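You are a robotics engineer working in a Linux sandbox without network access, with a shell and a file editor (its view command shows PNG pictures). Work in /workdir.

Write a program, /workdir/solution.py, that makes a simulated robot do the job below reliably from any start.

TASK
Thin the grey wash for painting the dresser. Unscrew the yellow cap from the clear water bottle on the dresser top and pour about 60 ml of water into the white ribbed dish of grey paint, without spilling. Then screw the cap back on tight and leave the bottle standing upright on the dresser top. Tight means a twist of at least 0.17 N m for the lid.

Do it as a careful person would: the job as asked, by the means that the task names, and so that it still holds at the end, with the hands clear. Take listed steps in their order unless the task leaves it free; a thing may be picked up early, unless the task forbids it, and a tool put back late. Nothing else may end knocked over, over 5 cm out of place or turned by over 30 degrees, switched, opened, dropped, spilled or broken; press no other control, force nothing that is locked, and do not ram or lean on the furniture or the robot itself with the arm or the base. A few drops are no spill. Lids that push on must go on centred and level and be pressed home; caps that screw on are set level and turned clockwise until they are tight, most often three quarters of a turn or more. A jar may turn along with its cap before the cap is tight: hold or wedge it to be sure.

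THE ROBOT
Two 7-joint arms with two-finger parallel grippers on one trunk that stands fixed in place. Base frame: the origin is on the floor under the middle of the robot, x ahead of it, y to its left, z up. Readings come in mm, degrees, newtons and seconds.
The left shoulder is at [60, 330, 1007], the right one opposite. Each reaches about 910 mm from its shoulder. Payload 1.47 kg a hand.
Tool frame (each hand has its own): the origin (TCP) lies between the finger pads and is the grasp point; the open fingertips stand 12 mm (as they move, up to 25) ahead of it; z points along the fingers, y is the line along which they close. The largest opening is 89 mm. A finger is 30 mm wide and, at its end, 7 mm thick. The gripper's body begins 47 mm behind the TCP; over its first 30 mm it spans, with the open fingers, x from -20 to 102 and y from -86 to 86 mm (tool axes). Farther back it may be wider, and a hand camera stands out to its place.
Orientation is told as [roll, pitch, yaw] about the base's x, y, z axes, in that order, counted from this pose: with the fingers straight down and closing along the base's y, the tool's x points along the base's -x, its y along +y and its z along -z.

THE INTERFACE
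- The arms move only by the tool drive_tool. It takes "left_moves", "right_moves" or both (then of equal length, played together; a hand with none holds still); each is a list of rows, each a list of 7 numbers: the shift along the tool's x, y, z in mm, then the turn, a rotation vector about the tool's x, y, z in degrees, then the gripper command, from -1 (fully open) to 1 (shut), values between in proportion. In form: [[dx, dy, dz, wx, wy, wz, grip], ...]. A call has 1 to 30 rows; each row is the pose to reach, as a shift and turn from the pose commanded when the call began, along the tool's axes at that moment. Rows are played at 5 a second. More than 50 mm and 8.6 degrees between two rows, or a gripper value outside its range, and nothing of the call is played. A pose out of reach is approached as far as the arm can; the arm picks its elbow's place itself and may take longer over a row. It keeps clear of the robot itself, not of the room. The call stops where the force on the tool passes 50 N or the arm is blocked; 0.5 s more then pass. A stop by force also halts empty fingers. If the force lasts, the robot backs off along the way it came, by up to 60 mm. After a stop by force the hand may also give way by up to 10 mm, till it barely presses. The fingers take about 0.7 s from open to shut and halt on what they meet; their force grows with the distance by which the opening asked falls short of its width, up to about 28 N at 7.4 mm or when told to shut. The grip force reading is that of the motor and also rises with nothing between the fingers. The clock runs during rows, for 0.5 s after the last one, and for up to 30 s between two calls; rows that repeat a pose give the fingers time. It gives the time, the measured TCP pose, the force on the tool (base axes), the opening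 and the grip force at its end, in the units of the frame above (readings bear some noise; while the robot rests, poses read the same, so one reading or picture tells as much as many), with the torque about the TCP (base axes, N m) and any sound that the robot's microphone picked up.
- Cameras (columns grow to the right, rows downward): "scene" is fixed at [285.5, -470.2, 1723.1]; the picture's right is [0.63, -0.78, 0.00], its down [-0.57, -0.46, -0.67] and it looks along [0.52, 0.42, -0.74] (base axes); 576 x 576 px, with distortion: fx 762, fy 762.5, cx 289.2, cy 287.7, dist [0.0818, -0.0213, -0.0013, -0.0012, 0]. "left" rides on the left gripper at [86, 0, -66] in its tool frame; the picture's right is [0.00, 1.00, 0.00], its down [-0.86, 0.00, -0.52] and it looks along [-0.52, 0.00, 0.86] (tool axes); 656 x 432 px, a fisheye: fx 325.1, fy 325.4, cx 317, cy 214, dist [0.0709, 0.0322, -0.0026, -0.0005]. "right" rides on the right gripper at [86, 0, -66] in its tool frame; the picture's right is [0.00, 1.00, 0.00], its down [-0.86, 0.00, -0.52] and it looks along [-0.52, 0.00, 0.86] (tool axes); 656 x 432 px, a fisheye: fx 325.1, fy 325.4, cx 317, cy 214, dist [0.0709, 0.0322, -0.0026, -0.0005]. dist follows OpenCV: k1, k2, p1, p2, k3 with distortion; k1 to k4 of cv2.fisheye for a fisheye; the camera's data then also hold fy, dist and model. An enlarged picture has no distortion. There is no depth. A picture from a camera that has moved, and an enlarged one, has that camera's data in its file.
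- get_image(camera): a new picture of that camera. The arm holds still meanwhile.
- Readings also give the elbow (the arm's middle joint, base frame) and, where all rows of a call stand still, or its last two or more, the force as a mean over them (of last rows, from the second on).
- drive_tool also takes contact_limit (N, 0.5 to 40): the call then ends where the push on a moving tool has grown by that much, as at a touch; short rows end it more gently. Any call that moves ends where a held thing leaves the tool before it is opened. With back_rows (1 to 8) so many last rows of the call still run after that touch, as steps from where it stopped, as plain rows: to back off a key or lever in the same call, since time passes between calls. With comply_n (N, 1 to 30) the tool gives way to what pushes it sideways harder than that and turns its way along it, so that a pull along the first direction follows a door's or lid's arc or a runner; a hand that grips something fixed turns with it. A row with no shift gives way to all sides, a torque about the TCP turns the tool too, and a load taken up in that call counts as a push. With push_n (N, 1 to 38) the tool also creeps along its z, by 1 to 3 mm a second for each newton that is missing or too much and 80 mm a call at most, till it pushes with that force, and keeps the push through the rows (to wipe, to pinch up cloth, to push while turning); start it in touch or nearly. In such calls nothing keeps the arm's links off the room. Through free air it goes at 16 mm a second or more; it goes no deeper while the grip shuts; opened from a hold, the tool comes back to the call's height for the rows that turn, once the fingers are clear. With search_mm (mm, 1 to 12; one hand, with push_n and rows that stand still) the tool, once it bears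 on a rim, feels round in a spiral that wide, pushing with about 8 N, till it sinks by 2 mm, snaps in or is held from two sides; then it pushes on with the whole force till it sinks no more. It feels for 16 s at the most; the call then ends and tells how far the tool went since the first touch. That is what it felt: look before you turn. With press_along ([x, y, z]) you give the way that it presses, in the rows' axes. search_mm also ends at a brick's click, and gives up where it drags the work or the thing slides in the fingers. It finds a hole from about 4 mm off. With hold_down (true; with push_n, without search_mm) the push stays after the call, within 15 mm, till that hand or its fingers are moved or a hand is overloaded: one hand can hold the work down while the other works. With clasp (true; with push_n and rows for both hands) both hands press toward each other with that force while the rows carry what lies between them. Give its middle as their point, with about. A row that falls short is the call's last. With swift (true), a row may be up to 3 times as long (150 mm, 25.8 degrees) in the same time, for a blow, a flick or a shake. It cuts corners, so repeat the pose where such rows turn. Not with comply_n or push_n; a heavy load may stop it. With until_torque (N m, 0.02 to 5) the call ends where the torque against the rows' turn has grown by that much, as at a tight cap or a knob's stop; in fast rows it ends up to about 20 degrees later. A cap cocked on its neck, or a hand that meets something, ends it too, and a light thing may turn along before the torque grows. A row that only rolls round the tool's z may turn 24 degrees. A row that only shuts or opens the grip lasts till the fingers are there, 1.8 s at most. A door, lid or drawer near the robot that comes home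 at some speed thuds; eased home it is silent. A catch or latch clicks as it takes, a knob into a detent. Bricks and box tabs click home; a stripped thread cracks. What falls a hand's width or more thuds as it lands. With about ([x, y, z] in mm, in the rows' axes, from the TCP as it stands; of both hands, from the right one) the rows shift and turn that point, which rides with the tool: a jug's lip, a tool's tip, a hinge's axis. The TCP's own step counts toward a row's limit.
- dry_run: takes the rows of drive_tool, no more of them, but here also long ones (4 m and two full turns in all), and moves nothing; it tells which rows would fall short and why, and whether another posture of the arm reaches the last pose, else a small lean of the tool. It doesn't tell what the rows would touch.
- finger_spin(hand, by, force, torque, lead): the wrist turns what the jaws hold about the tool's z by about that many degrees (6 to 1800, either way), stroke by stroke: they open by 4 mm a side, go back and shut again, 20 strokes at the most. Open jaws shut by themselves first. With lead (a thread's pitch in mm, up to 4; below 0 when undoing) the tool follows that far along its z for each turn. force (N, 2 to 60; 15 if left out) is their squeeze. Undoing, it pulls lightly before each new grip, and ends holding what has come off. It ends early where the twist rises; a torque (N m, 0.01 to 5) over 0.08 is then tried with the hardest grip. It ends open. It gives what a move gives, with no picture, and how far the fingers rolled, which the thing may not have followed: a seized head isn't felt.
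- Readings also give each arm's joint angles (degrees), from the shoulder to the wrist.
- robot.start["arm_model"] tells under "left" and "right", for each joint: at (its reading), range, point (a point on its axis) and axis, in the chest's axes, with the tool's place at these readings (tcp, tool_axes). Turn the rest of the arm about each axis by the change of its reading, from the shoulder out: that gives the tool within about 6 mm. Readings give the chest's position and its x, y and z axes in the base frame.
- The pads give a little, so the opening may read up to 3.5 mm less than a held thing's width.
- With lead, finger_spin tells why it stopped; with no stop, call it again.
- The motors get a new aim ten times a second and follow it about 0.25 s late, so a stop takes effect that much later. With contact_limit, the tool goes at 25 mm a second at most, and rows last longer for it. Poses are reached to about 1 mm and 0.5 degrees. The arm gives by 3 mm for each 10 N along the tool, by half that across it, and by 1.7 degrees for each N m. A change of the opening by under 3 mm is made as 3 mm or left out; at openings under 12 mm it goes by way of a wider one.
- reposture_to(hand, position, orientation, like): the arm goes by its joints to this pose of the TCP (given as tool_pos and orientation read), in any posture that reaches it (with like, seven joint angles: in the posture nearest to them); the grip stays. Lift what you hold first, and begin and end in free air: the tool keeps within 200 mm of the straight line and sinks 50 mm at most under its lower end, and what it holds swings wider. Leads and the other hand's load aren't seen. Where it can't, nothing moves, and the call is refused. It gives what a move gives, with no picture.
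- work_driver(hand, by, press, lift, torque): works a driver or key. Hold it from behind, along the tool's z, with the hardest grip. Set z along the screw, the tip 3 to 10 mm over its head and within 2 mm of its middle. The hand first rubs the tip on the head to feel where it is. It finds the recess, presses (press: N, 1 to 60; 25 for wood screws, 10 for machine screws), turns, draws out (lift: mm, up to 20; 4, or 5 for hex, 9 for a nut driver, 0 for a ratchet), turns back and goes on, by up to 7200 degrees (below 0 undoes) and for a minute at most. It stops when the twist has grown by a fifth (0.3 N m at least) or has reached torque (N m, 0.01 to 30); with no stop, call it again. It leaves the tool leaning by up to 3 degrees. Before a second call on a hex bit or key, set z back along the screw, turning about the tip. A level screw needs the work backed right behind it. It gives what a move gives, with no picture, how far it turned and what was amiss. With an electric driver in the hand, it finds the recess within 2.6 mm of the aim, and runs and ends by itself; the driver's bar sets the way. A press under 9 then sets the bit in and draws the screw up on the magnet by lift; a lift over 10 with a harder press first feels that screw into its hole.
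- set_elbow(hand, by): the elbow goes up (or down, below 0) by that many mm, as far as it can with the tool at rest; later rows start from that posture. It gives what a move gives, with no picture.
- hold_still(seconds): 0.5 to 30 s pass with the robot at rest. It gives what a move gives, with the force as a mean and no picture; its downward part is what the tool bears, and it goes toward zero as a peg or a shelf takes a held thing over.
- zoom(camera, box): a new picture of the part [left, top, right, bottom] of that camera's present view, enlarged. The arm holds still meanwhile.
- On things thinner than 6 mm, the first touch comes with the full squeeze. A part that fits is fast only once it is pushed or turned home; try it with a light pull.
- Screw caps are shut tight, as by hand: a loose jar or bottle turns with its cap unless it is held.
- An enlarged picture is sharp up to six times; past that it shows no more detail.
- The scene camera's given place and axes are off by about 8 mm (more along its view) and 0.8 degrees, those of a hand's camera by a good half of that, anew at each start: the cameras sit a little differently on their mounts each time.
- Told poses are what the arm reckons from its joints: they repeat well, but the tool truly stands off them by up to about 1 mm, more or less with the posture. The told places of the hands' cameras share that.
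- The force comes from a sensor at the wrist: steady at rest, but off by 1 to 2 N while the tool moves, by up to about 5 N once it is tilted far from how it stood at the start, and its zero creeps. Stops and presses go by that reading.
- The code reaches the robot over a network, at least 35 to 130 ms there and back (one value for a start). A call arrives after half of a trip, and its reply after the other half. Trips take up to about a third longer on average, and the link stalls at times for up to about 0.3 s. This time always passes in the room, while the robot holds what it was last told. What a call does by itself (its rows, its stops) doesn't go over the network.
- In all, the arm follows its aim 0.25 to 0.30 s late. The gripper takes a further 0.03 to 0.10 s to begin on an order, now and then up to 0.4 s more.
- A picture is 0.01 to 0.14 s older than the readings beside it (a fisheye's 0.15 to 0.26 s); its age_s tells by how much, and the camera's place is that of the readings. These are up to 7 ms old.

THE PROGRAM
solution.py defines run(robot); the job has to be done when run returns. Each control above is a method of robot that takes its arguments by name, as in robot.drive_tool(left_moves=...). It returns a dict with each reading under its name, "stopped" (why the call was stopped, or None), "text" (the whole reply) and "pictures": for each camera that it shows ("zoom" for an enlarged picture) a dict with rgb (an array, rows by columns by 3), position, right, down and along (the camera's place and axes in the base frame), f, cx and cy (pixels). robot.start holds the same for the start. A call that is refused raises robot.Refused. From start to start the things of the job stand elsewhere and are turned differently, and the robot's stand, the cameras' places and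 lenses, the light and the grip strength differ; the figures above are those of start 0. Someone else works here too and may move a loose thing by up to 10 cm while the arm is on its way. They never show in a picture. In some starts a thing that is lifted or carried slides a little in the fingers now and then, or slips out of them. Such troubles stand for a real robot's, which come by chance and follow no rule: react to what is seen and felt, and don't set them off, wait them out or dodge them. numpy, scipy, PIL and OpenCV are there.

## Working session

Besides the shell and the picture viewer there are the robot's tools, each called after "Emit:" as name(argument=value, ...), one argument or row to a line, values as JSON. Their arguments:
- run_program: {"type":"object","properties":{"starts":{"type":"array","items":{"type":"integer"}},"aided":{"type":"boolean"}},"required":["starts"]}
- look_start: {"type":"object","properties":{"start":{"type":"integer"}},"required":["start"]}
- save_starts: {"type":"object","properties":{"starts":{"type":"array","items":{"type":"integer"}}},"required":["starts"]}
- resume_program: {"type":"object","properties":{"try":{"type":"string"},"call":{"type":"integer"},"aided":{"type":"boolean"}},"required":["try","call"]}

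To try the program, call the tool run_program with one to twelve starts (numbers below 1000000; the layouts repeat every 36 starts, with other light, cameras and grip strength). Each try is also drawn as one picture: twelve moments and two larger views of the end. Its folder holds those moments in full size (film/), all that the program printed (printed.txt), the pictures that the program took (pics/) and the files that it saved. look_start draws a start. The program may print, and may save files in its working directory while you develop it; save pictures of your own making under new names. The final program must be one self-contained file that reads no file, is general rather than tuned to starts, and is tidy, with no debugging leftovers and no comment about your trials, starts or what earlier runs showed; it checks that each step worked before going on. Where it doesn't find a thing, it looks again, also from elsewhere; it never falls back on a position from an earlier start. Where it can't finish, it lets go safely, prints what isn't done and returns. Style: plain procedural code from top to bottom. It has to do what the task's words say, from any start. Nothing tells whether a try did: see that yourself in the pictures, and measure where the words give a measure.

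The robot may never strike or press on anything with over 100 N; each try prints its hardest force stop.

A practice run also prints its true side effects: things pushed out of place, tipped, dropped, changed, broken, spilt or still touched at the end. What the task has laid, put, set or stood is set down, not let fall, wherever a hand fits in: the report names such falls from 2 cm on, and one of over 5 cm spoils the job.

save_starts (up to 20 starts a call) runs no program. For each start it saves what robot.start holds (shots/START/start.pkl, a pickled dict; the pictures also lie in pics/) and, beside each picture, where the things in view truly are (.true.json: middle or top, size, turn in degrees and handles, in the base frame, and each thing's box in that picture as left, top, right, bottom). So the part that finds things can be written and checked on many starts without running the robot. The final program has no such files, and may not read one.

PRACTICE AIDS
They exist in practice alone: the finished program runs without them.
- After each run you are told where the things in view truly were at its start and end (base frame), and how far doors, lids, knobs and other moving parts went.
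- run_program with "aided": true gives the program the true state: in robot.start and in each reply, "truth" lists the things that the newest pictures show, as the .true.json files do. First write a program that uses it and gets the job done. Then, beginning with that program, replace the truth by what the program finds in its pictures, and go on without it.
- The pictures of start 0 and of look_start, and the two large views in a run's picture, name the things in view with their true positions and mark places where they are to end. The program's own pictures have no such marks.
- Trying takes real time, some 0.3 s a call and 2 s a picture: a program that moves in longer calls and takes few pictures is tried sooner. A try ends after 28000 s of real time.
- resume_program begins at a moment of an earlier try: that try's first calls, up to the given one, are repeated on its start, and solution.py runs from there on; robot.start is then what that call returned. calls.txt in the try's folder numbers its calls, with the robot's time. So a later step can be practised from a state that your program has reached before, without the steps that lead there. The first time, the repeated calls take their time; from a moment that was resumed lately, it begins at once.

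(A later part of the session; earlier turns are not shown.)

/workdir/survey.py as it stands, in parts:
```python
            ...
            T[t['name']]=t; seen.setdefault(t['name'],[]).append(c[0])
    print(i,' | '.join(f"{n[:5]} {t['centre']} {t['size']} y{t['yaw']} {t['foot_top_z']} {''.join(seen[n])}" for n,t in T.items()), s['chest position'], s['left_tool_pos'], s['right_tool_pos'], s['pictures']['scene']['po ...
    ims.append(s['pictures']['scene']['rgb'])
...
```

View /workdir/pics/sheet0.png

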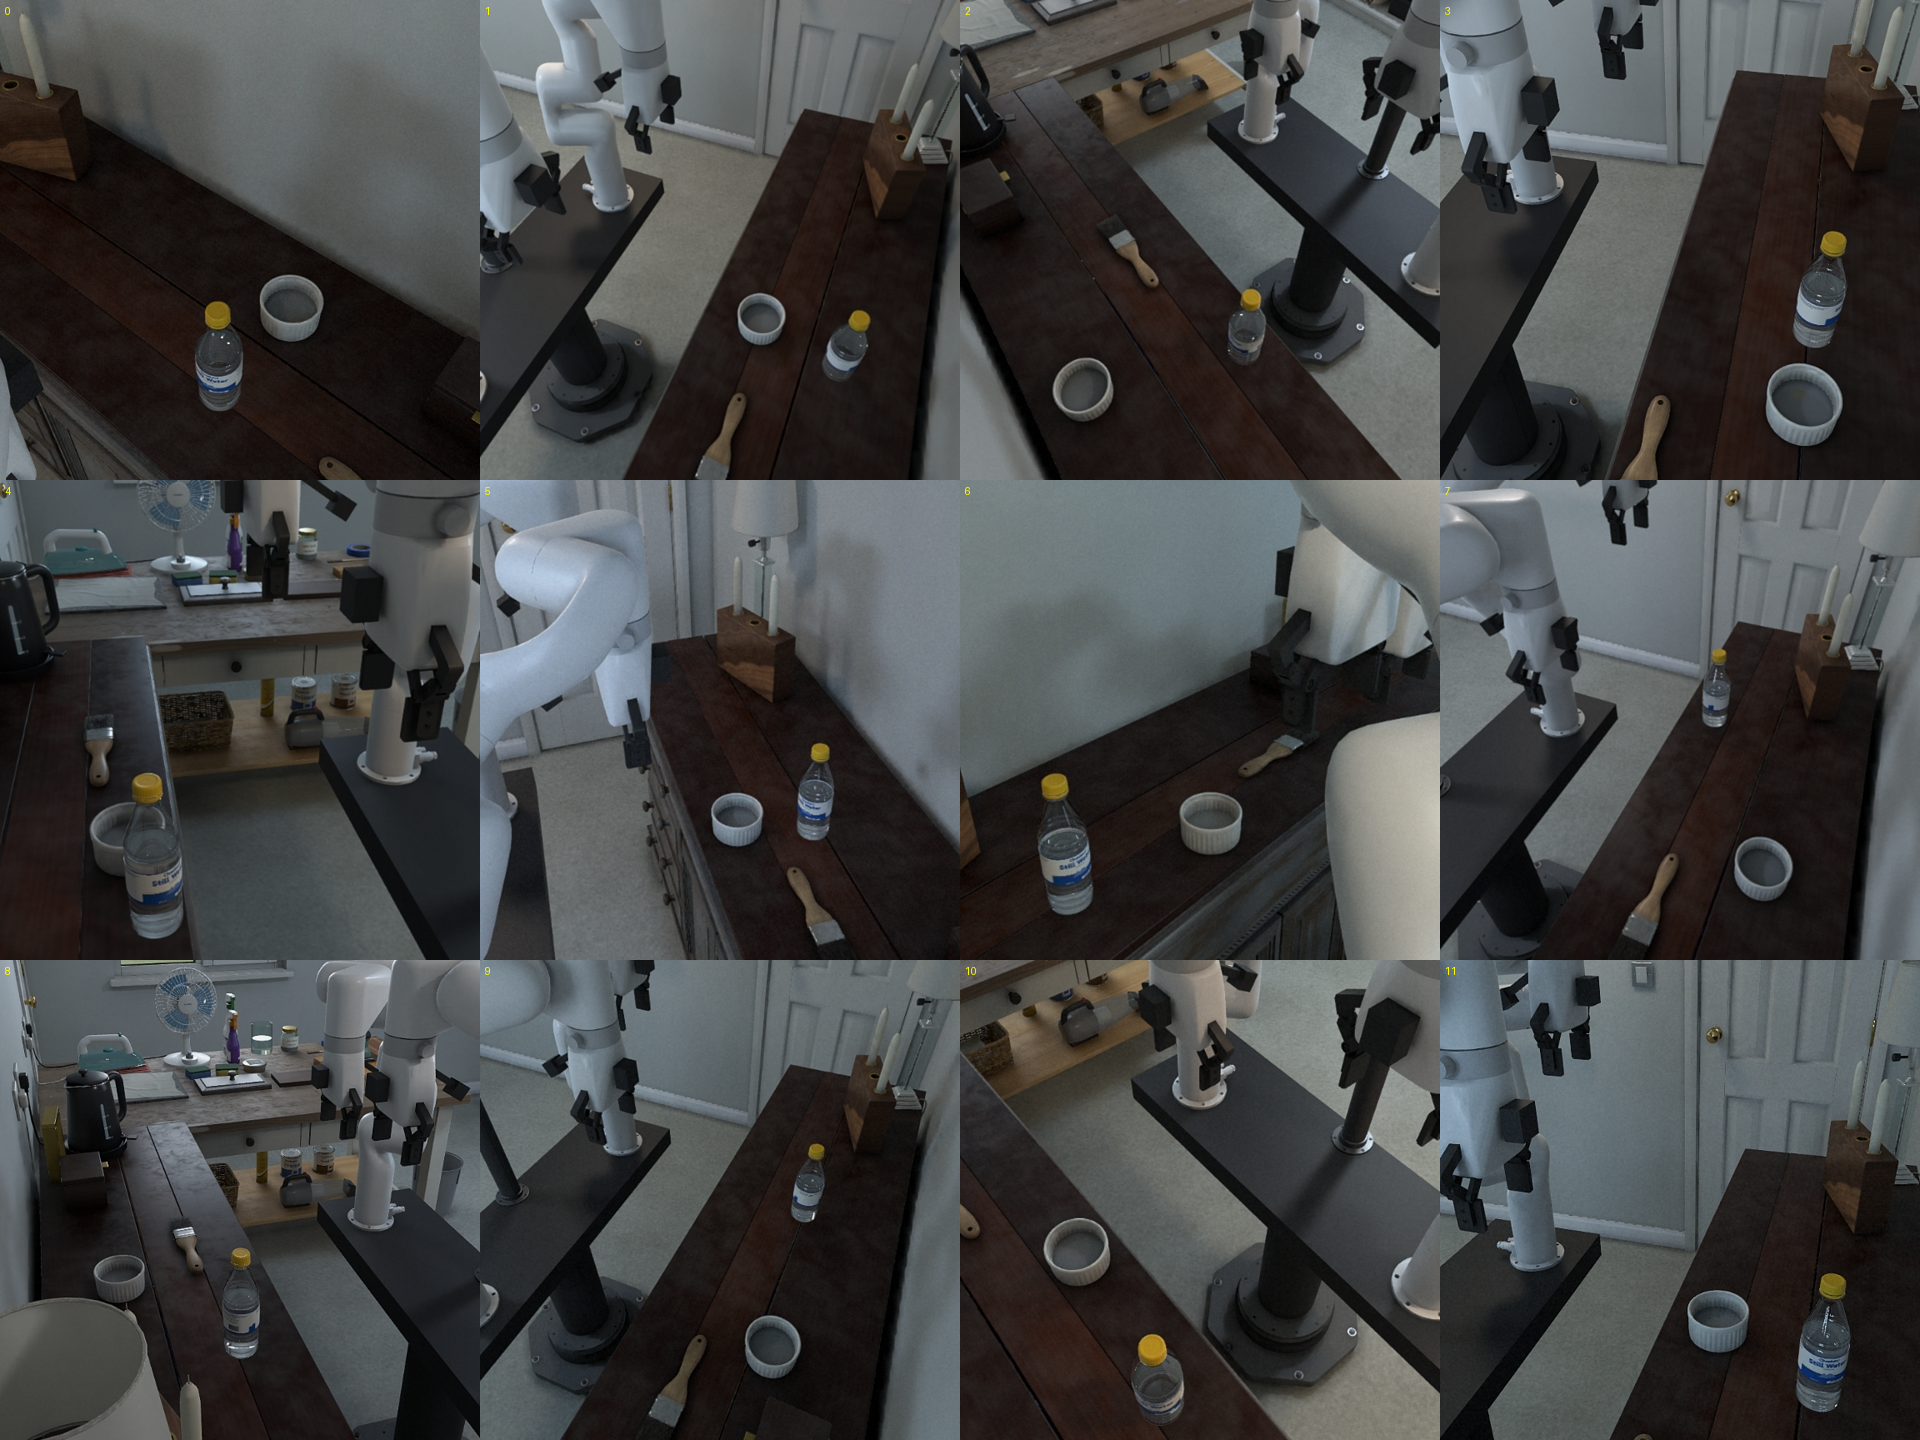

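View /workdir/pics/sheet1.png

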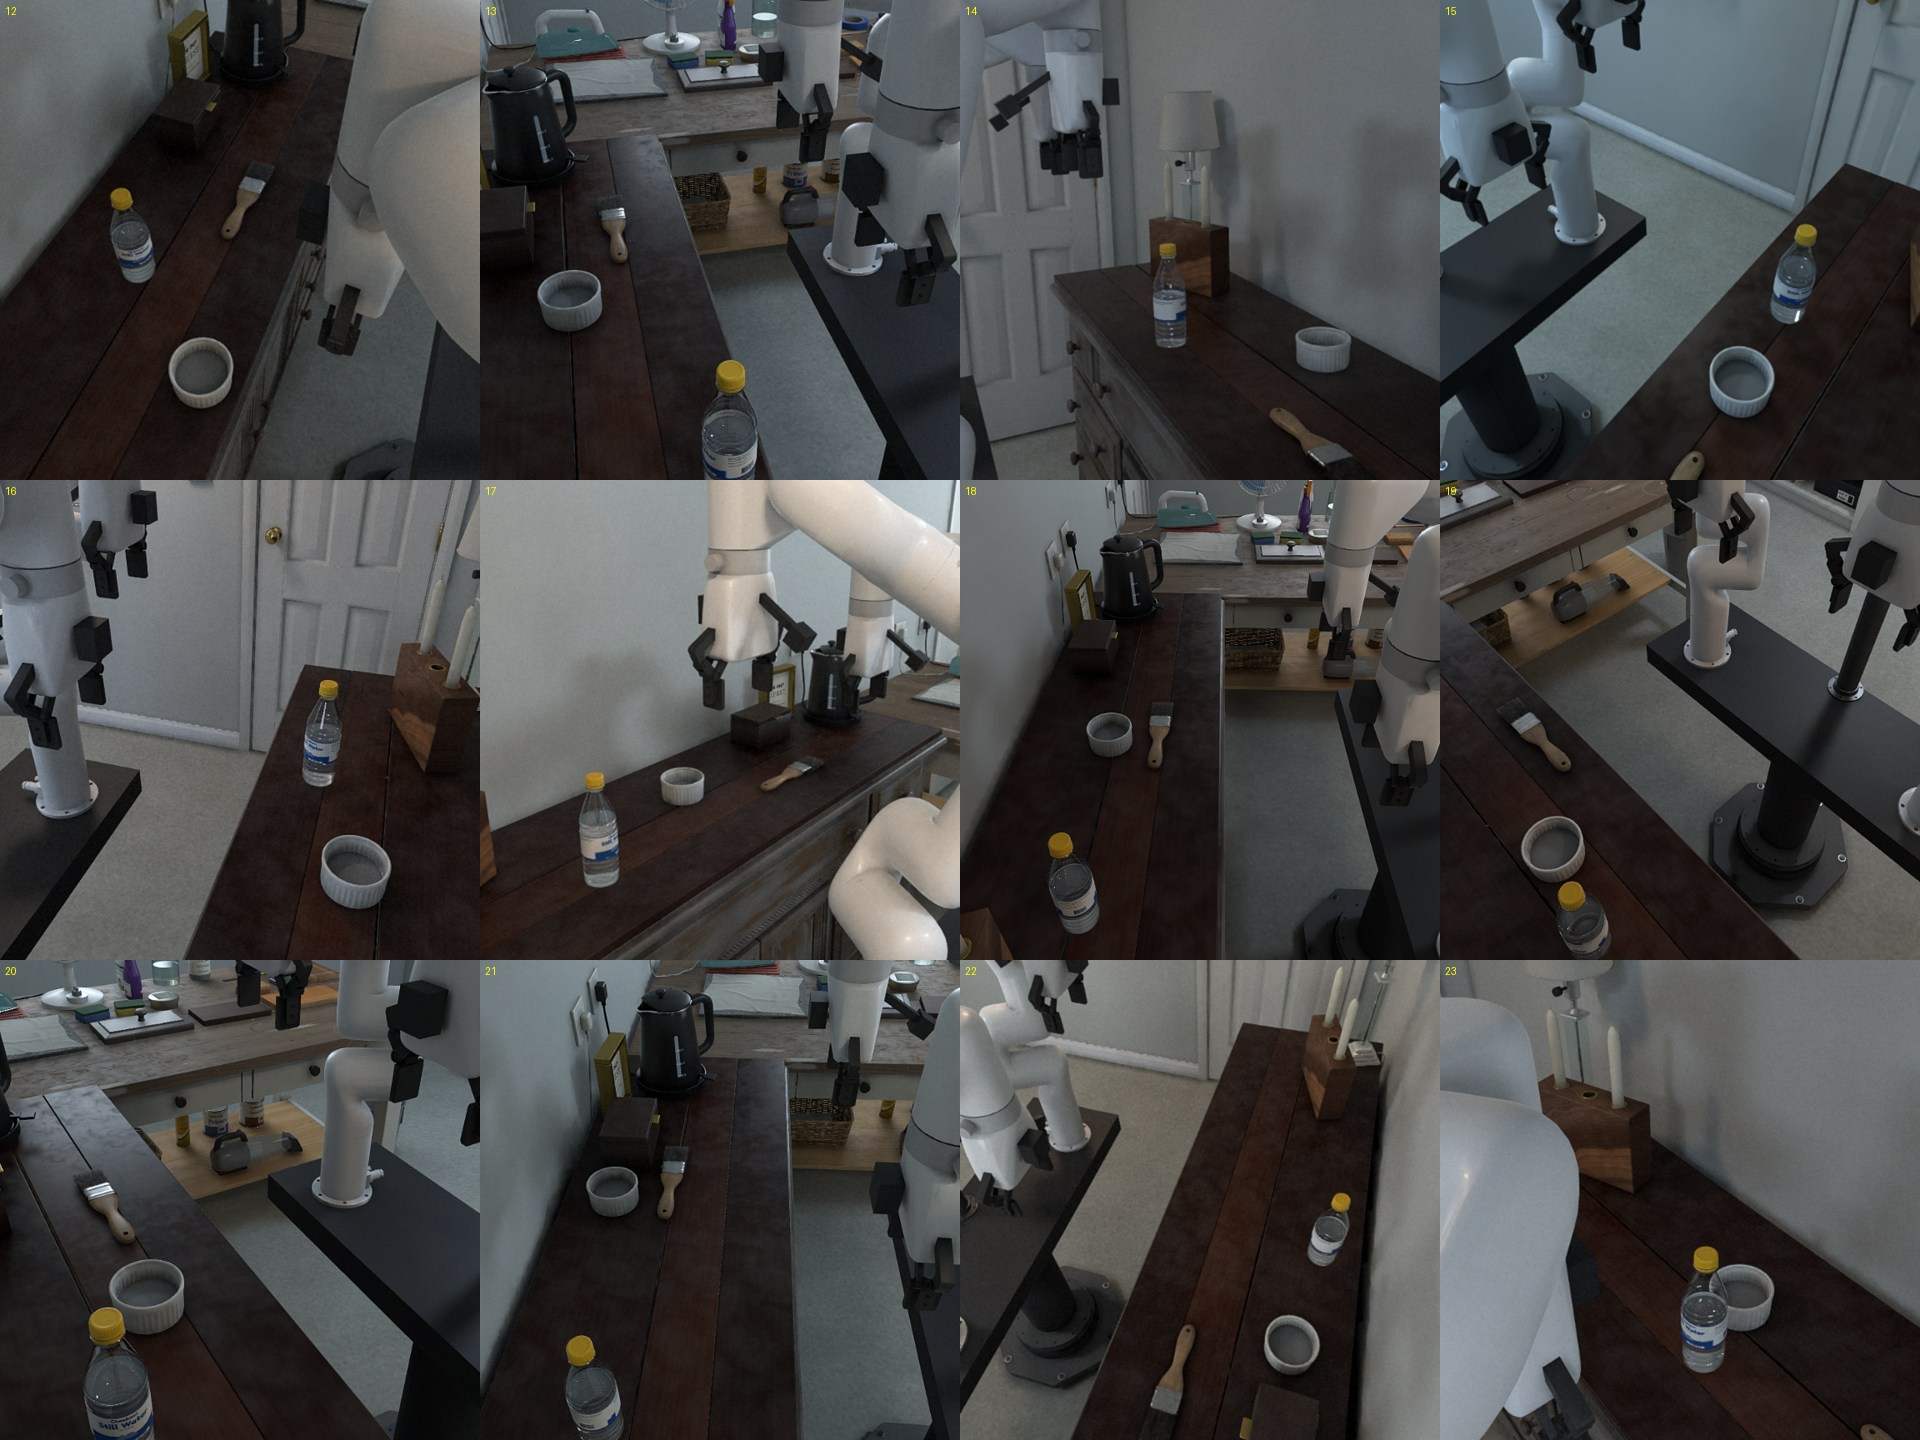

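View /workdir/pics/sheet2.png

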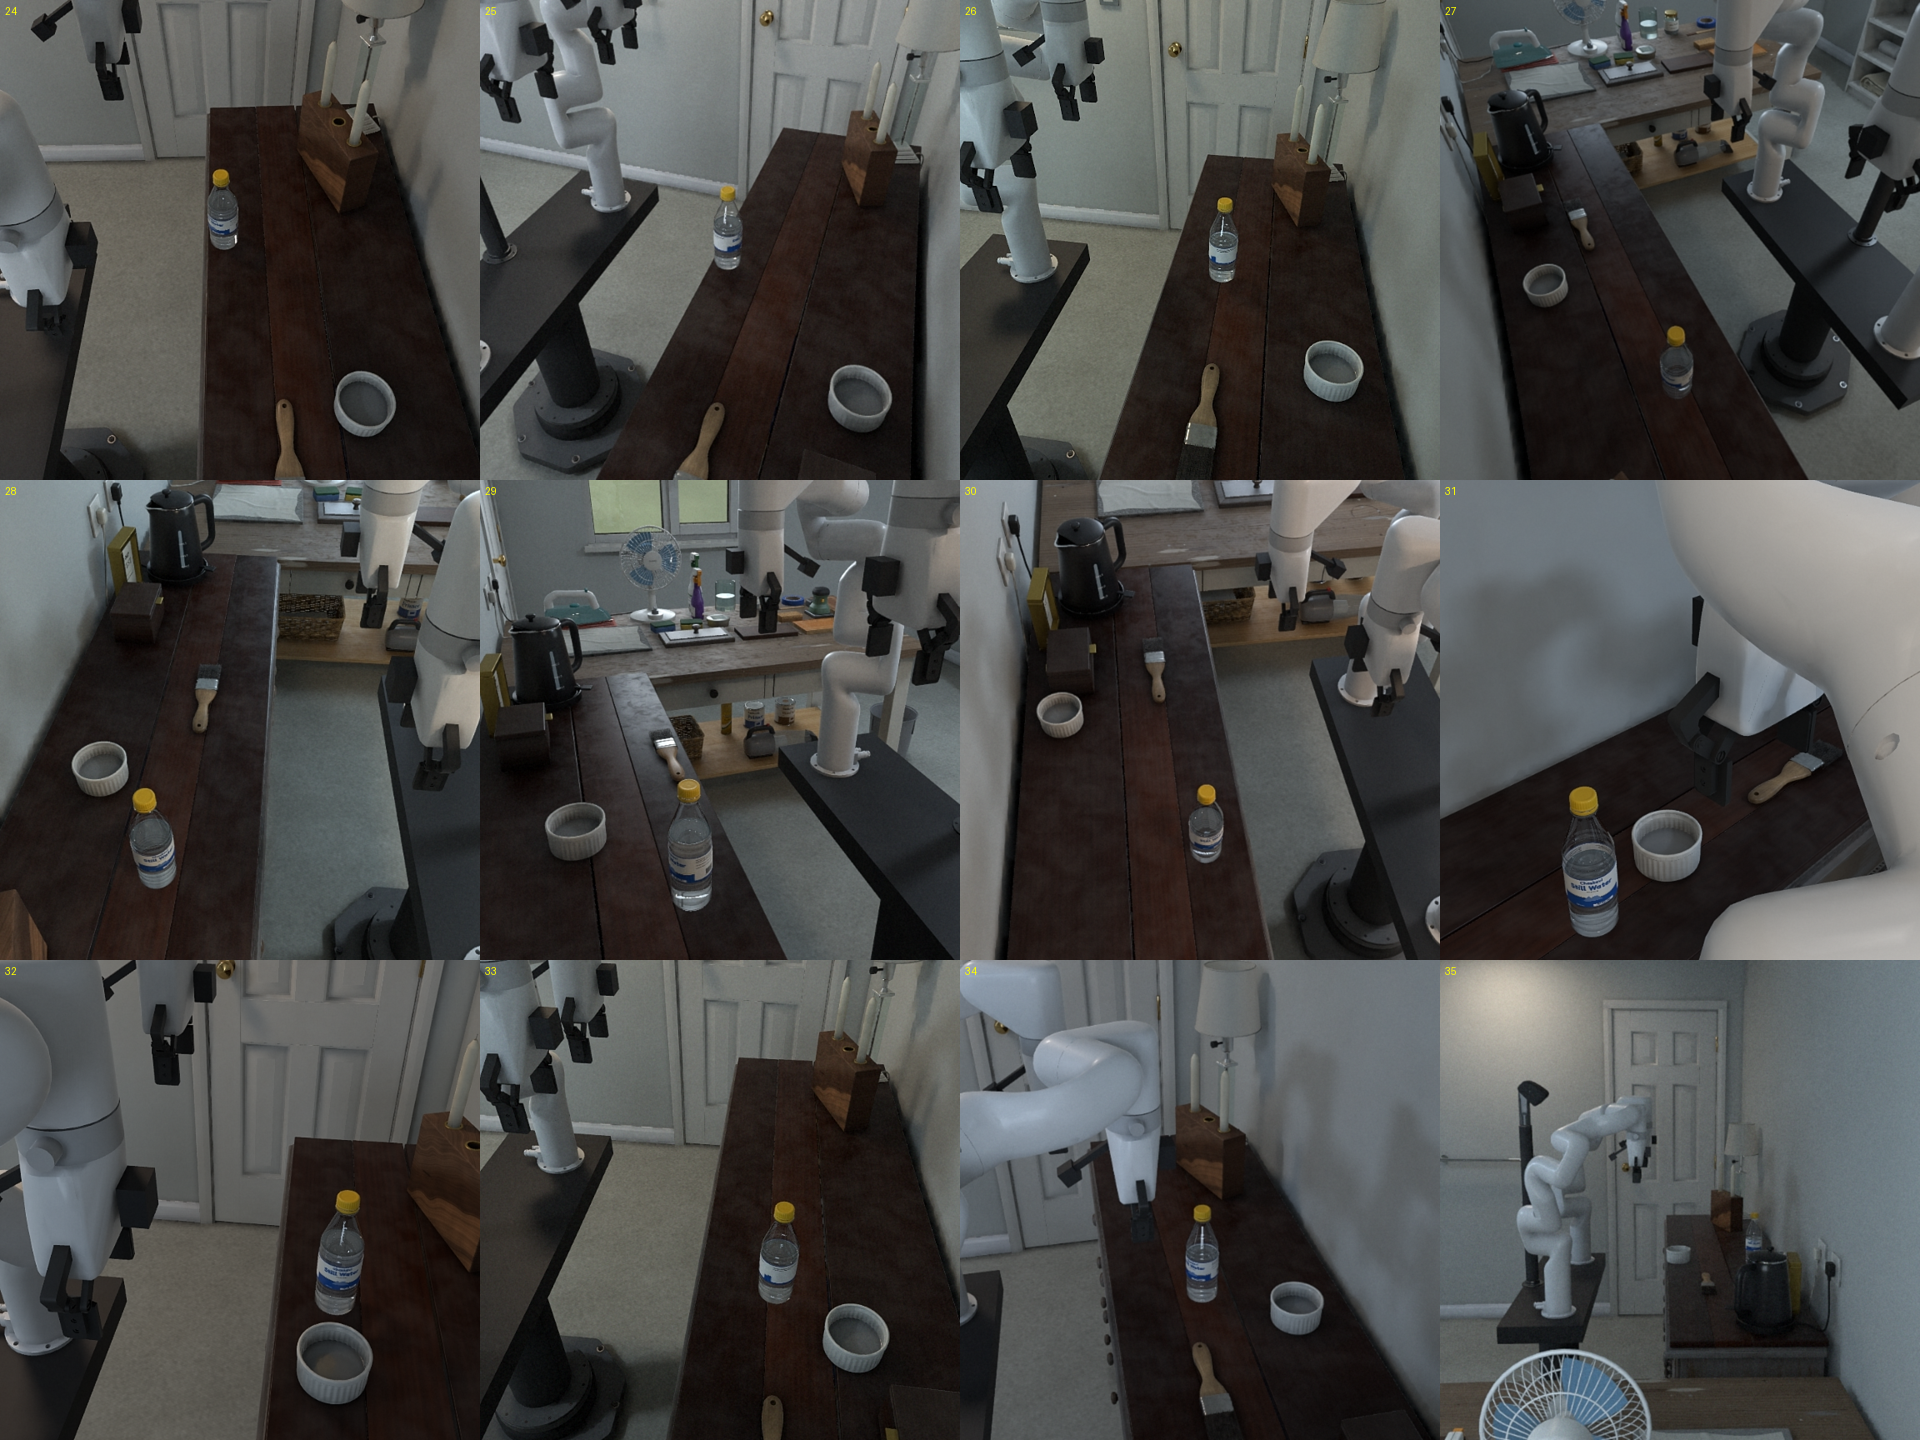

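```bash
mkdir -p /workdir/dev; cd /workdir/dev; cat > kin.py <<'E'
import numpy as np
from scipy.spatial.transform import Rotation as Rot
R0=np.diag([-1.,1.,-1.])
def rpy2R(o): return Rot.from_euler('xyz',o,degrees=True).as_matrix()@R0
def R2rpy(R):
    import warnings
    with warnings.catch_warnings():
        warnings.simplefilter('ignore')
        return Rot.from_matrix(R@R0).as_euler('xyz',degrees=True)
def rotm(a,deg):
    t=np.radians(deg);x,y,z=a;K=np.array([[0,-z,y],[z,0,-x],[-y,x,0]])
    return np.eye(3)+np.sin(t)*K+(1-np.cos(t))*K@K
def arm(start,h):
    m=start['arm_model'][h];C=np.array(start['chest axes']).T;c=np.array(start['chest position'])
    ax=np.array(m['axis'])@C.T;ax/=np.linalg.norm(ax,axis=1)[:,None]
    return dict(at=np.array(m['at']),rng=np.array(m['range']),pt=np.array(m['point'])@C.T+c,ax=ax,tcp=C@np.array(m['tcp'])+c,R=Rot.from_matrix(C@np.array(m['tool_axes']).T).as_matrix())
def fk(m,q):
    R=np.eye(3);t=np.zeros(3);P=[];A=[]
    for i in range(7):
        P.append(R@m['pt'][i]+t);A.append(R@m['ax'][i])
        Ri=rotm(m['ax'][i],q[i]-m['at'][i]);t=t+R@(m['pt'][i]-Ri@m['pt'][i]);R=R@Ri
    return R@m['tcp']+t,R@m['R'],np.array(P),np.array(A)
def ik(m,p,R,q,n=60):
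    q=np.array(q,float)
    for _ in range(n):
        a,B,P,A=fk(m,q)
        e=np.r_[p-a,200*Rot.from_matrix(R@B.T).as_rotvec()]
        if np.linalg.norm(e)<.3: return q,True
        J=np.vstack([np.cross(A,a-P).T,200*A.T])
        d=np.degrees(J.T@np.linalg.solve(J@J.T+100*np.eye(6),e))
        q=np.clip(q+d*min(1,20/np.abs(d).max()),m['rng'][:,0],m['rng'][:,1])
    return q,False
def side_R(az,pitch=0,up=True):
    a,f=np.radians([az,pitch])
    z=np.array([np.cos(a)*np.cos(f),np.sin(a)*np.cos(f),-np.sin(f)])
    y=np.array([np.sin(a),-np.cos(a),0.])*(1 if up else -1)
    return np.array([np.cross(y,z),y,z]).T
E
cat > k1.py <<'E'
from kin import *
import pickle
np.set_printoptions(precision=0,suppress=True,linewidth=200)
s=pickle.load(open('../shots/0/start.pkl','rb'))
for h in ['left','right']:
    m=arm(s,h)
    p,R,P,A=fk(m,np.zeros(7));print(h,p,R.round(2).tolist());print(P.tolist().__repr__()[:0],P,A)
m=arm(s,'left')
rng=np.random.default_rng(0)
for pos,az in [((573,229,975),-11),((573,229,975),-45),((573,229,975),20),((540,0,975),-35),((540,0,975),-70),((820,0,975),-25)]:
    print(pos,az)
    sols=[]
    for k in range(60):
        q,ok=ik(m,np.array(pos,float),side_R(az),rng.uniform(m['rng'][:,0],m['rng'][:,1]))
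        if ok:
            _,_,P,A=fk(m,q)
            sols.append((P[3,2],q,P[3],P[4]))
    sols.sort(key=lambda x:-x[0])
    for x in sols[:7]: print('  ',x[1],x[2],x[3])
E
python3 k1.py
```

```text
left [ -41.  330. 1889.] [[-1.0, -0.0, -0.0], [0.0, -1.0, 0.0], [-0.0, 0.0, 1.0]]
 [[  60.  330. 1007.]
 [  60.  330. 1007.]
 [  60.  330. 1300.]
 [ 112.  330. 1300.]
 [  35.  330. 1643.]
 [  35.  330. 1643.]
 [ -41.  330. 1740.]] [[ 0.  0. -1.]
 [-0.  1.  0.]
 [-0.  0. -1.]
 [ 0.  1.  0.]
 [ 0. -0. -1.]
 [ 0.  1. -0.]
 [ 0. -0. -1.]]
right [ -41. -330. 1889.] [[-1.0, -0.0, 0.0], [0.0, -1.0, -0.0], [0.0, -0.0, 1.0]]
 [[  60. -330. 1007.]
 [  60. -330. 1007.]
 [  60. -330. 1300.]
 [ 112. -330. 1300.]
 [  35. -330. 1642.]
 [  35. -330. 1642.]
 [ -41. -330. 1739.]] [[ 0.  0.  1.]
 [ 0.  1.  0.]
 [ 0. -0.  1.]
 [ 0.  1.  0.]
 [ 0. -0.  1.]
 [-0.  1.  0.]
 [ 0. -0.  1.]]
(573, 229, 975) -11
   [-164.  -29.  175.  149.    1.  -88.    2.] [ 241.  283. 1238.] [331. 279. 899.]
   [-160.  -29.  171.  149.    1.  -88.    4.] [ 240.  275. 1238.] [332. 282. 899.]
   [ 109.   48.  -91.  152. -175.   56. -135.] [  39.  108. 1204.] [ 320.  223. 1029.]
   [ 109.   49.  -91.  152. -175.   56. -134.] [  38.  104. 1200.] [ 320.  222. 1028.]
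   [-43.  51.  61. 150.  -4. -87. -42.] [ 269.  464. 1172.] [321. 226. 919.]
   [ 69.  56. -65. 150.   5. -86.  49.] [ 195.  108. 1153.] [342. 332. 925.]
   [ 109.   61.  -89.  152. -174.   55. -122.] [  26.   70. 1149.] [ 318.  213. 1015.]
(573, 229, 975) -45
   [  24.    5.  -33.  145.  123.   74. -153.] [ 135.  328. 1295.] [ 374.  379. 1042.]
   [  67.   17.  -77.  146.  128.   85. -146.] [ 144.  263. 1285.] [ 369.  374. 1038.]
   [  69.   20.  -80.  146.  130.   87. -145.] [ 147.  246. 1279.] [ 367.  372. 1037.]
   [-104.  -45.   93.  149.  144.  103. -130.] [ 162.  140. 1212.] [ 357.  362. 1024.]
   [ 11.  39. -26. 131. -52. -95.  20.] [ 280.  309. 1207.] [417. 422. 904.]
   [  90.  -51.  -92.  140.  111.   30. -175.] [ 114.  559. 1189.] [ 394.  399. 1051.]
   [-60.  48.  48. 137. -68. -57.  -7.] [ 214.  520. 1177.] [392. 397. 900.]
(573, 229, 975) 20
   [-155.   -3. -175.  146. -126.   71.  155.] [ 120.  297. 1297.] [ 330.  175. 1044.]
   [-155.   -3. -175.  146. -126.   71.  155.] [ 120.  297. 1297.] [ 330.  175. 1044.]
   [  82.    5.  -53.  145. -125.   67.  157.] [ 109.  278. 1296.] [ 331.  172. 1045.]
   [ -80.  -10.  109.  145. -123.   63.  160.] [  97.  255. 1293.] [ 332.  169. 1046.]
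   [ 112.   34.  -86.  142. -118.   44.  171.] [  47.  155. 1247.] [ 337.  155. 1050.]
   [ 39.  34.  -5. 136.  56. -82.  -7.] [ 223.  204. 1222.] [344. 136. 900.]
   [-141.  -34.  175.  136.   56.  -82.   -7.] [ 222.  203. 1222.] [344. 136. 900.]
(540, 0, 975) -35
   [-169.  -36. -154.  138.   -2.  -80.  -15.] [ 262.  267. 1216.] [327. 126. 901.]
   [  8.  37.  29. 138.  -3. -80. -17.] [ 266.  274. 1214.] [325. 124. 902.]
   [ 76.  46. -49. 138.   2. -80.  32.] [ 153.  112. 1187.] [361. 175. 911.]
   [-16.  54.  59. 138.  -5. -79. -43.] [ 315.  356. 1159.] [308.  99. 919.]
   [-95. -54. 120. 138.   3. -80.  44.] [ 129.   82. 1156.] [368. 185. 920.]
   [-22.  63.  68. 139.  -5. -78. -55.] [ 330.  386. 1120.] [302.  91. 931.]
   [-90. -64. 112. 138.   4. -79.  55.] [ 109.   59. 1119.] [374. 193. 932.]
(540, 0, 975) -70
   [-171.  -14. -172.  132.  121.   69. -152.] [ 177.  303. 1279.] [ 422.  220. 1042.]
   [-140.  -15.  156.  132.  124.   74. -149.] [ 166.  269. 1279.] [ 418.  218. 1040.]
   [ 175.  -15. -157.  131.  120.   66. -154.] [ 183.  320. 1278.] [ 424.  220. 1043.]
   [-128.  -16.  144.  133.  126.   77. -147.] [ 160.  252. 1276.] [ 417.  218. 1039.]
   [-175.  -41. -173.  119.  -62.  -75.   16.] [ 290.  301. 1194.] [475. 239. 902.]
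   [-174.  -41. -173.  119.  -62.  -76.   16.] [ 290.  299. 1194.] [475. 239. 902.]
   [-175.  -41. -172.  119.  -62.  -75.   15.] [ 290.  302. 1194.] [475. 239. 902.]
(820, 0, 975) -25
   [ -6.  56.  43.  74. 174.  30. 151.] [ 328.  321. 1137.] [ 612.  138. 1041.]
   [ -8.  59.  47.  74. 174.  30. 146.] [ 332.  330. 1129.] [ 614.  143. 1038.]
   [-155.  -64.  175.   71.   -3.  -46.    7.] [ 322.  213. 1088.] [600. 112. 899.]
   [-164.  -65. -167.   72.   -5.  -45.   -9.] [ 332.  239. 1087.] [591.  94. 900.]
   [-17.  70.  65.  73. 173.  28. 127.] [ 345.  365. 1086.] [ 622.  159. 1021.]
   [-139.  -70.  141.   71.    0.  -46.   37.] [ 301.  166. 1069.] [615. 145. 914.]
   [-138.  -71.  138.   71.    0.  -46.   39.] [ 299.  163. 1066.] [616. 147. 916.]
```

```bash
cd /workdir/dev; cat > cam.py <<'E'
import numpy as np, cv2, pickle, json
def axes(c): return np.array([c['right'],c['down'],c['along']],float)
def project(c,P):
    X=(np.asarray(P,float)-c['position'])@axes(c).T
    d=c.get('dist'); model=c.get('model')
    if model=='fisheye':
        r=np.hypot(X[...,0],X[...,1])+1e-9;t=np.arctan2(r,X[...,2]);t2=t*t
        s=t*(1+t2*(d[0]+t2*(d[1]+t2*(d[2]+t2*d[3]))))/r
        x,y=X[...,0]*s,X[...,1]*s
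    else:
        z=np.maximum(X[...,2],1e-3);x,y=X[...,0]/z,X[...,1]/z
        if model=='radial':
            r2=np.minimum(x*x+y*y,1.5);k=1+r2*(d[0]+r2*(d[1]+r2*d[4]))
            x,y=x*k+2*d[2]*x*y+d[3]*(r2+2*x*x),y*k+d[2]*(r2+2*y*y)+2*d[3]*x*y
    return np.stack([c['f']*x+c['cx'],c.get('fy',c['f'])*y+c['cy']],-1)
def load(i):
    s=pickle.load(open(f'/workdir/shots/{i}/start.pkl','rb'));T={}
    for c in ['scene','left','right']:
        for t in json.load(open(f'/workdir/shots/{i}/pics/000_{c}.true.json'))['things']: T[t['name']]=t
    return s,T
def ortho(c,z,x0=380,x1=1050,y0=-800,y1=800,step=4):
    X,Y=np.meshgrid(np.arange(x1,x0,-step),np.arange(y1,y0,-step),indexing='ij')
    uv=project(c,np.stack([X,Y,np.full(X.shape,z)],-1)).astype(np.float32)
    return cv2.remap(c['rgb'],uv[...,0],uv[...,1],cv2.INTER_LINEAR)
E
cat > o1.py <<'E'
from cam import *
rows=[]
for i in [0,3,7,8,22,34]:
    s,T=load(i);r=[]
    for c in ['left','right','scene']:
        im=(255*(ortho(s['pictures'][c],863,step=3)/255.)**.6).astype(np.uint8)
        for x in range(400,1050,100): cv2.line(im,(0,(1050-x)//3),(8,(1050-x)//3),(255,255,0));cv2.putText(im,str(x),(10,(1050-x)//3+3),0,.3,(255,255,0))
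        for y in range(-600,800,200): cv2.line(im,((800-y)//3,0),((800-y)//3,8),(255,255,0));cv2.putText(im,str(y),((800-y)//3-8,18),0,.3,(255,255,0))
        r.append(im)
    rows.append(np.hstack(r))
cv2.imwrite('../pics/o1.png',np.vstack(rows)[...,::-1])
E
python3 o1.py
```

```text
(no output)
```

View /workdir/pics/o1.png

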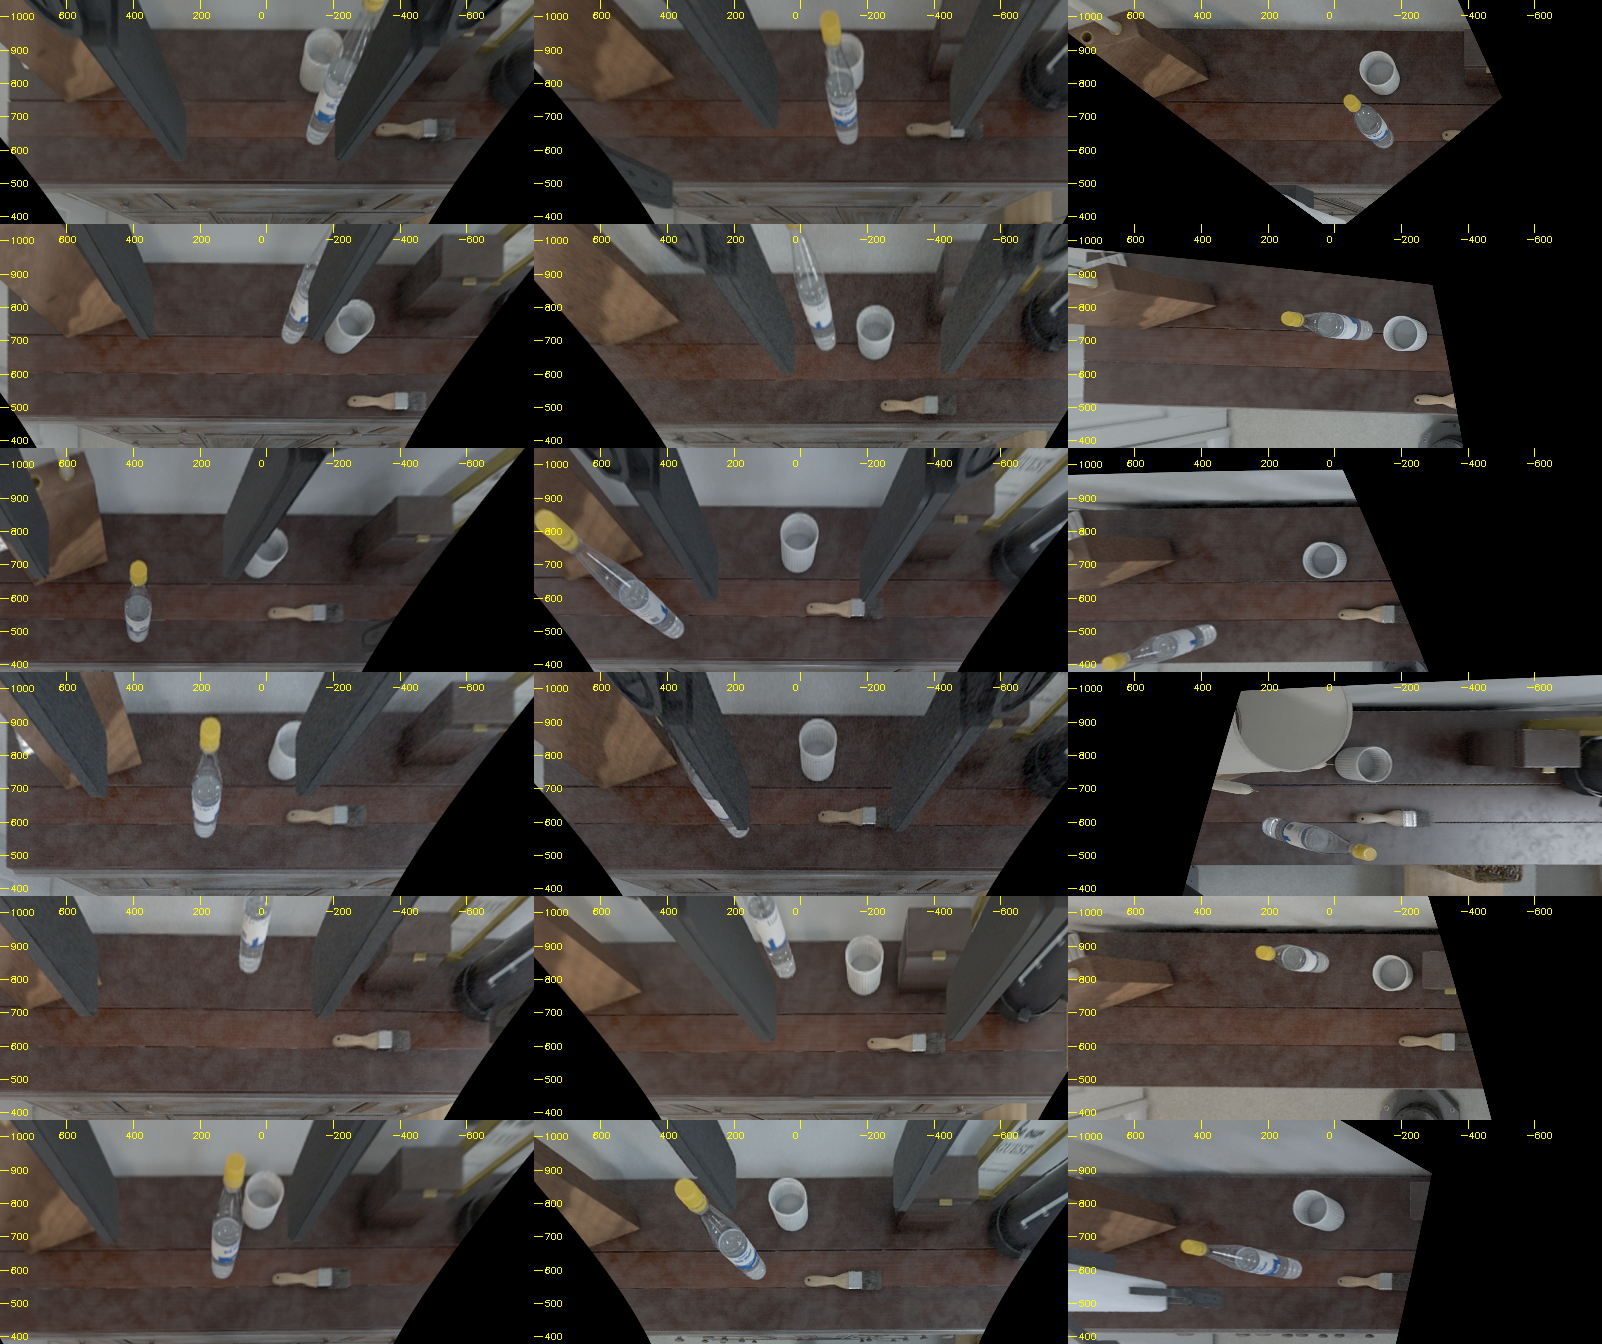

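```bash
cd /workdir/dev; cat > lib0.py <<'E'

import time
np.set_printoptions(precision=2,suppress=True,linewidth=200)
class S: pass
G=S()
def init(robot):
    G.robot=robot;G.r=robot.start;G.cmd={};G.grip={'left':-1,'right':-1}
    for h in ('left','right'): sync(h)
    if 'arm_model' in robot.start: G.m={h:arm(robot.start,h) for h in ('left','right')}
def meas(h): return np.array(G.r[h+'_tool_pos'],float),rpy2R(G.r[h+'_orientation'])
def sync(h): G.cmd[h]=meas(h)
def rep(tag,h):
    r=G.r;p,R=meas(h);c=G.cmd[h]
    print(tag,h[0],'t',r['clock'],'p',p,'err',p-c[0],np.degrees(Rot.from_matrix(R@c[1].T).as_rotvec()).round(1),'F',r[h+'_force'],'T',r[h+'_wrist_torque'],'w',r[h+'_width'],r[h+'_finger_force'],'q',np.round(r[h+'_joint angles']).astype(int),r['stopped'] or '')
def g_of(w): return float(np.clip(1-2*w/89,-1,1))
def path(h,poses,grip=None,**kw):
    if grip is not None: G.grip[h]=grip
    for k in range(0,len(poses),30):
        p0,R0_=G.cmd[h];ch=poses[k:k+30]
        rows=[[*map(float,R0_.T@(p-p0)),*map(float,np.degrees(Rot.from_matrix(R0_.T@R).as_rotvec())),G.grip[h]] for p,R in ch]
        G.r=G.robot.drive_tool(**{h+'_moves':rows},**kw)
        if G.r['stopped']: sync(h);return False
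        G.cmd[h]=ch[-1]
    return True
def move(h,p=None,R=None,grip=None,step=30,turn=7,hold=0,**kw):
    p0,Ra=G.cmd[h];p=p0 if p is None else np.array(p,float);R=Ra if R is None else R
    w=Rot.from_matrix(Ra.T@R).as_rotvec()
    n=int(max(1,np.ceil(np.linalg.norm(p-p0)/step),np.ceil(np.degrees(np.linalg.norm(w))/turn)))
    poses=[(p0+(p-p0)*t,Ra@Rot.from_rotvec(w*t).as_matrix()) for t in np.arange(1,n+1)/n]
    return path(h,poses+[poses[-1]]*hold,grip,**kw)
def repost(h,p,R,like=None):
    kw={} if like is None else dict(like=[float(x) for x in like])
    G.r=G.robot.reposture_to(hand=h,position=[float(x) for x in p],orientation=[float(x) for x in R2rpy(R)],**kw)
    G.cmd[h]=(np.array(p,float),R)
def still(s):
    G.r=G.robot.hold_still(seconds=s);return G.r
def truth(n,r=None):
    r=r or G.r
    for t in r['truth']:
        if t['name']==n: return t
def down_R(yaw): return rpy2R([0,0,yaw])
E
cat > mk.sh <<'E'
#!/bin/bash
cd /workdir/dev; cat kin.py lib0.py $1 > ../solution.py
E
chmod +x mk.sh
cat > e1.py <<'E'
def run(robot):
    init(robot)
    print(robot.start['truth'])
    b=np.array(truth('water bottle')['centre']);h='left'
    R=side_R(-55);p=np.array([b[0],b[1],970.]);pre=p-R[:,2]*130
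    q,ok=ik(G.m[h],pre+[0,0,40],R,[10,5,-10,145,123,74,-153]);print(q,ok)
    print(robot.dry_run(left_moves=[[0,0,50,0,0,0,-1]])['text'])
    move('right',G.cmd['right'][0]+[-50,-200,0]);rep('away','right');print(G.r['text'],G.r.keys())
    repost(h,pre+[0,0,40],R,q);rep('rep',h);print(G.r['text'])
    move(h,pre);rep('pre',h)
    G.r=robot.get_image(camera='left');print(G.r.keys(),G.r.get('truth'))
    robot.zoom(camera='scene',box=[230,230,350,430])
    move(h,p);rep('at',h)
    move(h,grip=1);rep('shut',h)
    move(h,hold=2);rep('shut',h);print(G.r['text'])
    for k in range(3): still(1);rep('still',h)
    print(G.r['text'])
    move(h,p+[0,0,20],step=10);rep('lift',h)
    for s in [.5,.5,.5,1,1,1,2,2,2,5,5,5,10,10,10,30,30]: still(s);print(s,G.r['clock'],G.r['left_force'],G.r['left_wrist_torque'],G.r['right_force'])
    G.r=robot.get_image(camera='left')
    move(h,p+[0,0,-5],step=3,contact_limit=4);rep('down',h);print(G.r['text'])
    move(h,grip=-1);rep('open',h)
    move(h,pre);rep('pre',h)
E
./mk.sh e1.py
```

```text
(no output)
```

Emit:
run_program(
  starts=[34],
  aided=true,
)

```text
start 34: the program ran to its end; ended at 146 s after 34 calls; force stops 0; side effects: none; picture: runs/003_start34/film.png
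truly, at the start (base frame, mm): water bottle middle [598.0, 130.0, 964.0], turned -51.0 degrees; paint dish middle [761.0, 22.0, 888.0], turned 44.0 degrees; lid middle [598.0, 130.0, 1063.0], turned -51.0 degrees; paint brush middle [560.0, -130.0, 871.0], turned -90.0 degrees
truly, at the end (base frame, mm): water bottle middle [598.0, 130.0, 964.0], turned -51.0 degrees; paint dish middle [761.0, 22.0, 888.0], turned 44.0 degrees; lid middle [598.0, 130.0, 1063.0], turned -51.0 degrees; long drawer middle [592.0, 50.0, 692.0], slid to 0.0 (shut 0.0, open 300.0); paint brush middle [560.0, -130.0, 871.0], turned -90.0 degrees; dinner candle middle [740.0, 534.0, 1089.0], turned -90.0 degrees; wooden candle block middle [717.0, 600.0, 948.0], turned -71.0 degrees; keepsake box lid middle [764.0, -362.0, 945.0], turned to -0.0 degrees (shut 0.0, open 100.0)
truly, parts that move: keepsake box lid turns from 0 (shut) to 100 (open) degrees: -0 at the start, -0 to -0 on the way, -0 at the end; long drawer slides from 0 (shut) to 300 (open) mm: 0 at the start, 0 to 0 on the way, 0 at the end
0.5 19.1 [-0.1, -0.1, -2.7] [-0.04, 0.07, -0.01] [-0.1, 0.0, 0.1]
1 20.6 [-0.3, 0.0, -2.8] [-0.05, 0.07, -0.01] [0.1, 0.3, 0.0]
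1 22.1 [-0.2, 0.1, -2.9] [-0.05, 0.06, -0.02] [0.2, 0.1, 0.1]
1 23.7 [-0.3, 0.1, -2.9] [-0.05, 0.06, -0.01] [0.2, 0.4, 0.3]
2 26.3 [-0.3, -0.1, -2.8] [-0.04, 0.07, 0.0] [0.0, 0.1, -0.1]
2 28.8 [-0.3, 0.0, -2.7] [-0.04, 0.07, -0.01] [0.1, 0.0, -0.1]
2 31.4 [-0.4, 0.0, -3.0] [-0.07, 0.05, 0.01] [0.0, 0.0, 0.1]
5 36.9 [-0.4, 0.0, -2.8] [-0.05, 0.06, 0.01] [-0.1, 0.3, 0.1]
5 42.4 [-0.2, 0.2, -2.8] [-0.05, 0.06, -0.03] [0.1, 0.4, -0.2]
5 48.0 [-0.4, 0.1, -3.0] [-0.07, 0.05, 0.0] [0.2, 0.1, 0.6]
10 58.5 [-0.3, 0.2, -3.0] [-0.07, 0.04, -0.02] [0.0, 0.3, 0.1]
10 69.1 [-0.4, 0.3, -2.8] [-0.05, 0.07, -0.02] [0.1, 0.0, 0.0]
10 79.6 [-0.2, 0.2, -2.7] [-0.04, 0.07, -0.04] [0.1, 0.3, -0.2]
30 110.2 [-0.2, 0.2, -2.8] [-0.05, 0.07, -0.03] [0.5, 0.0, 0.0]
30 140.7 [-0.2, 0.1, -3.0] [-0.07, 0.05, -0.02] [0.4, -0.1, 0.1]
down l t 143.2 p [598.4 130.4 970.1] err [0. 0. 0.] [0. 0. 0.] F [0.0, 0.2, -0.9] T [-0.12, 0.04, -0.04] w 60.3 27.7 q [  10   13   -8  134  124   72 -152] stopped in row 9 (left hand): the force on the tool changed by as much as was asked; the commanded pose now lies on the row's line, as far along as the tool got
clock: 143.2
left_tool_pos: [598.4, 130.4, 970.1]
left_orientation: [-146.9, 90.0, -21.6]
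left_force: [0.0, 0.2, -0.9]
left_wrist_torque: [-0.12, 0.04, -0.04]
left_width: 60.3
left_finger_force: 27.7
left_joint angles: [10.4, 12.8, -7.9, 134.3, 123.8, 71.7, -152.0]
left_elbow: [174.9, 315.8, 1280.9]
right_tool_pos: [408.0, -265.4, 1196.6]
right_orientation: [0.0, 0.0, 0.1]
right_force: [0.5, -0.2, 0.0]
right_wrist_torque: [0.03, 0.08, 0.0]
right_width: 88.9
right_finger_force: 0.1
right_joint angles: [6.1, -18.5, 3.2, 97.4, 1.1, 101.1, -170.7]
right_elbow: [16.3, -332.1, 1300.9]
left joints allow a turn about the tool's z of: [20.0, -330.0]
chest position: [0.2, 0.0, 1006.9]
chest axes: [[1.0, 0.0, 0.0], [0.0, 1.0, 0.0], [0.0, 0.0, 1.0]]
stopped in row 9 (left hand): the force on the tool changed by as much as was asked; the commanded pose now lies on the row's line, as far along as the tool got
open l t 144.4 p [598.4 130.4 970.1] err [0. 0. 0.] [ 0.   0.  -0.1] F [-0.2, 0.3, -0.2] T [-0.12, 0.01, -0.03] w 88.9 0.1 q [  10   13   -8  134  124   72 -152] 
pre l t 145.9 p [523.1 236.1 969.7] err [-0.34 -0.39 -0.3 ] [ 0.   0.  -0.3] F [0.0, -0.5, -0.4] T [-0.13, 0.01, 0.0] w 88.9 0.2 q [   0    3  -17  147  106   82 -152]
```

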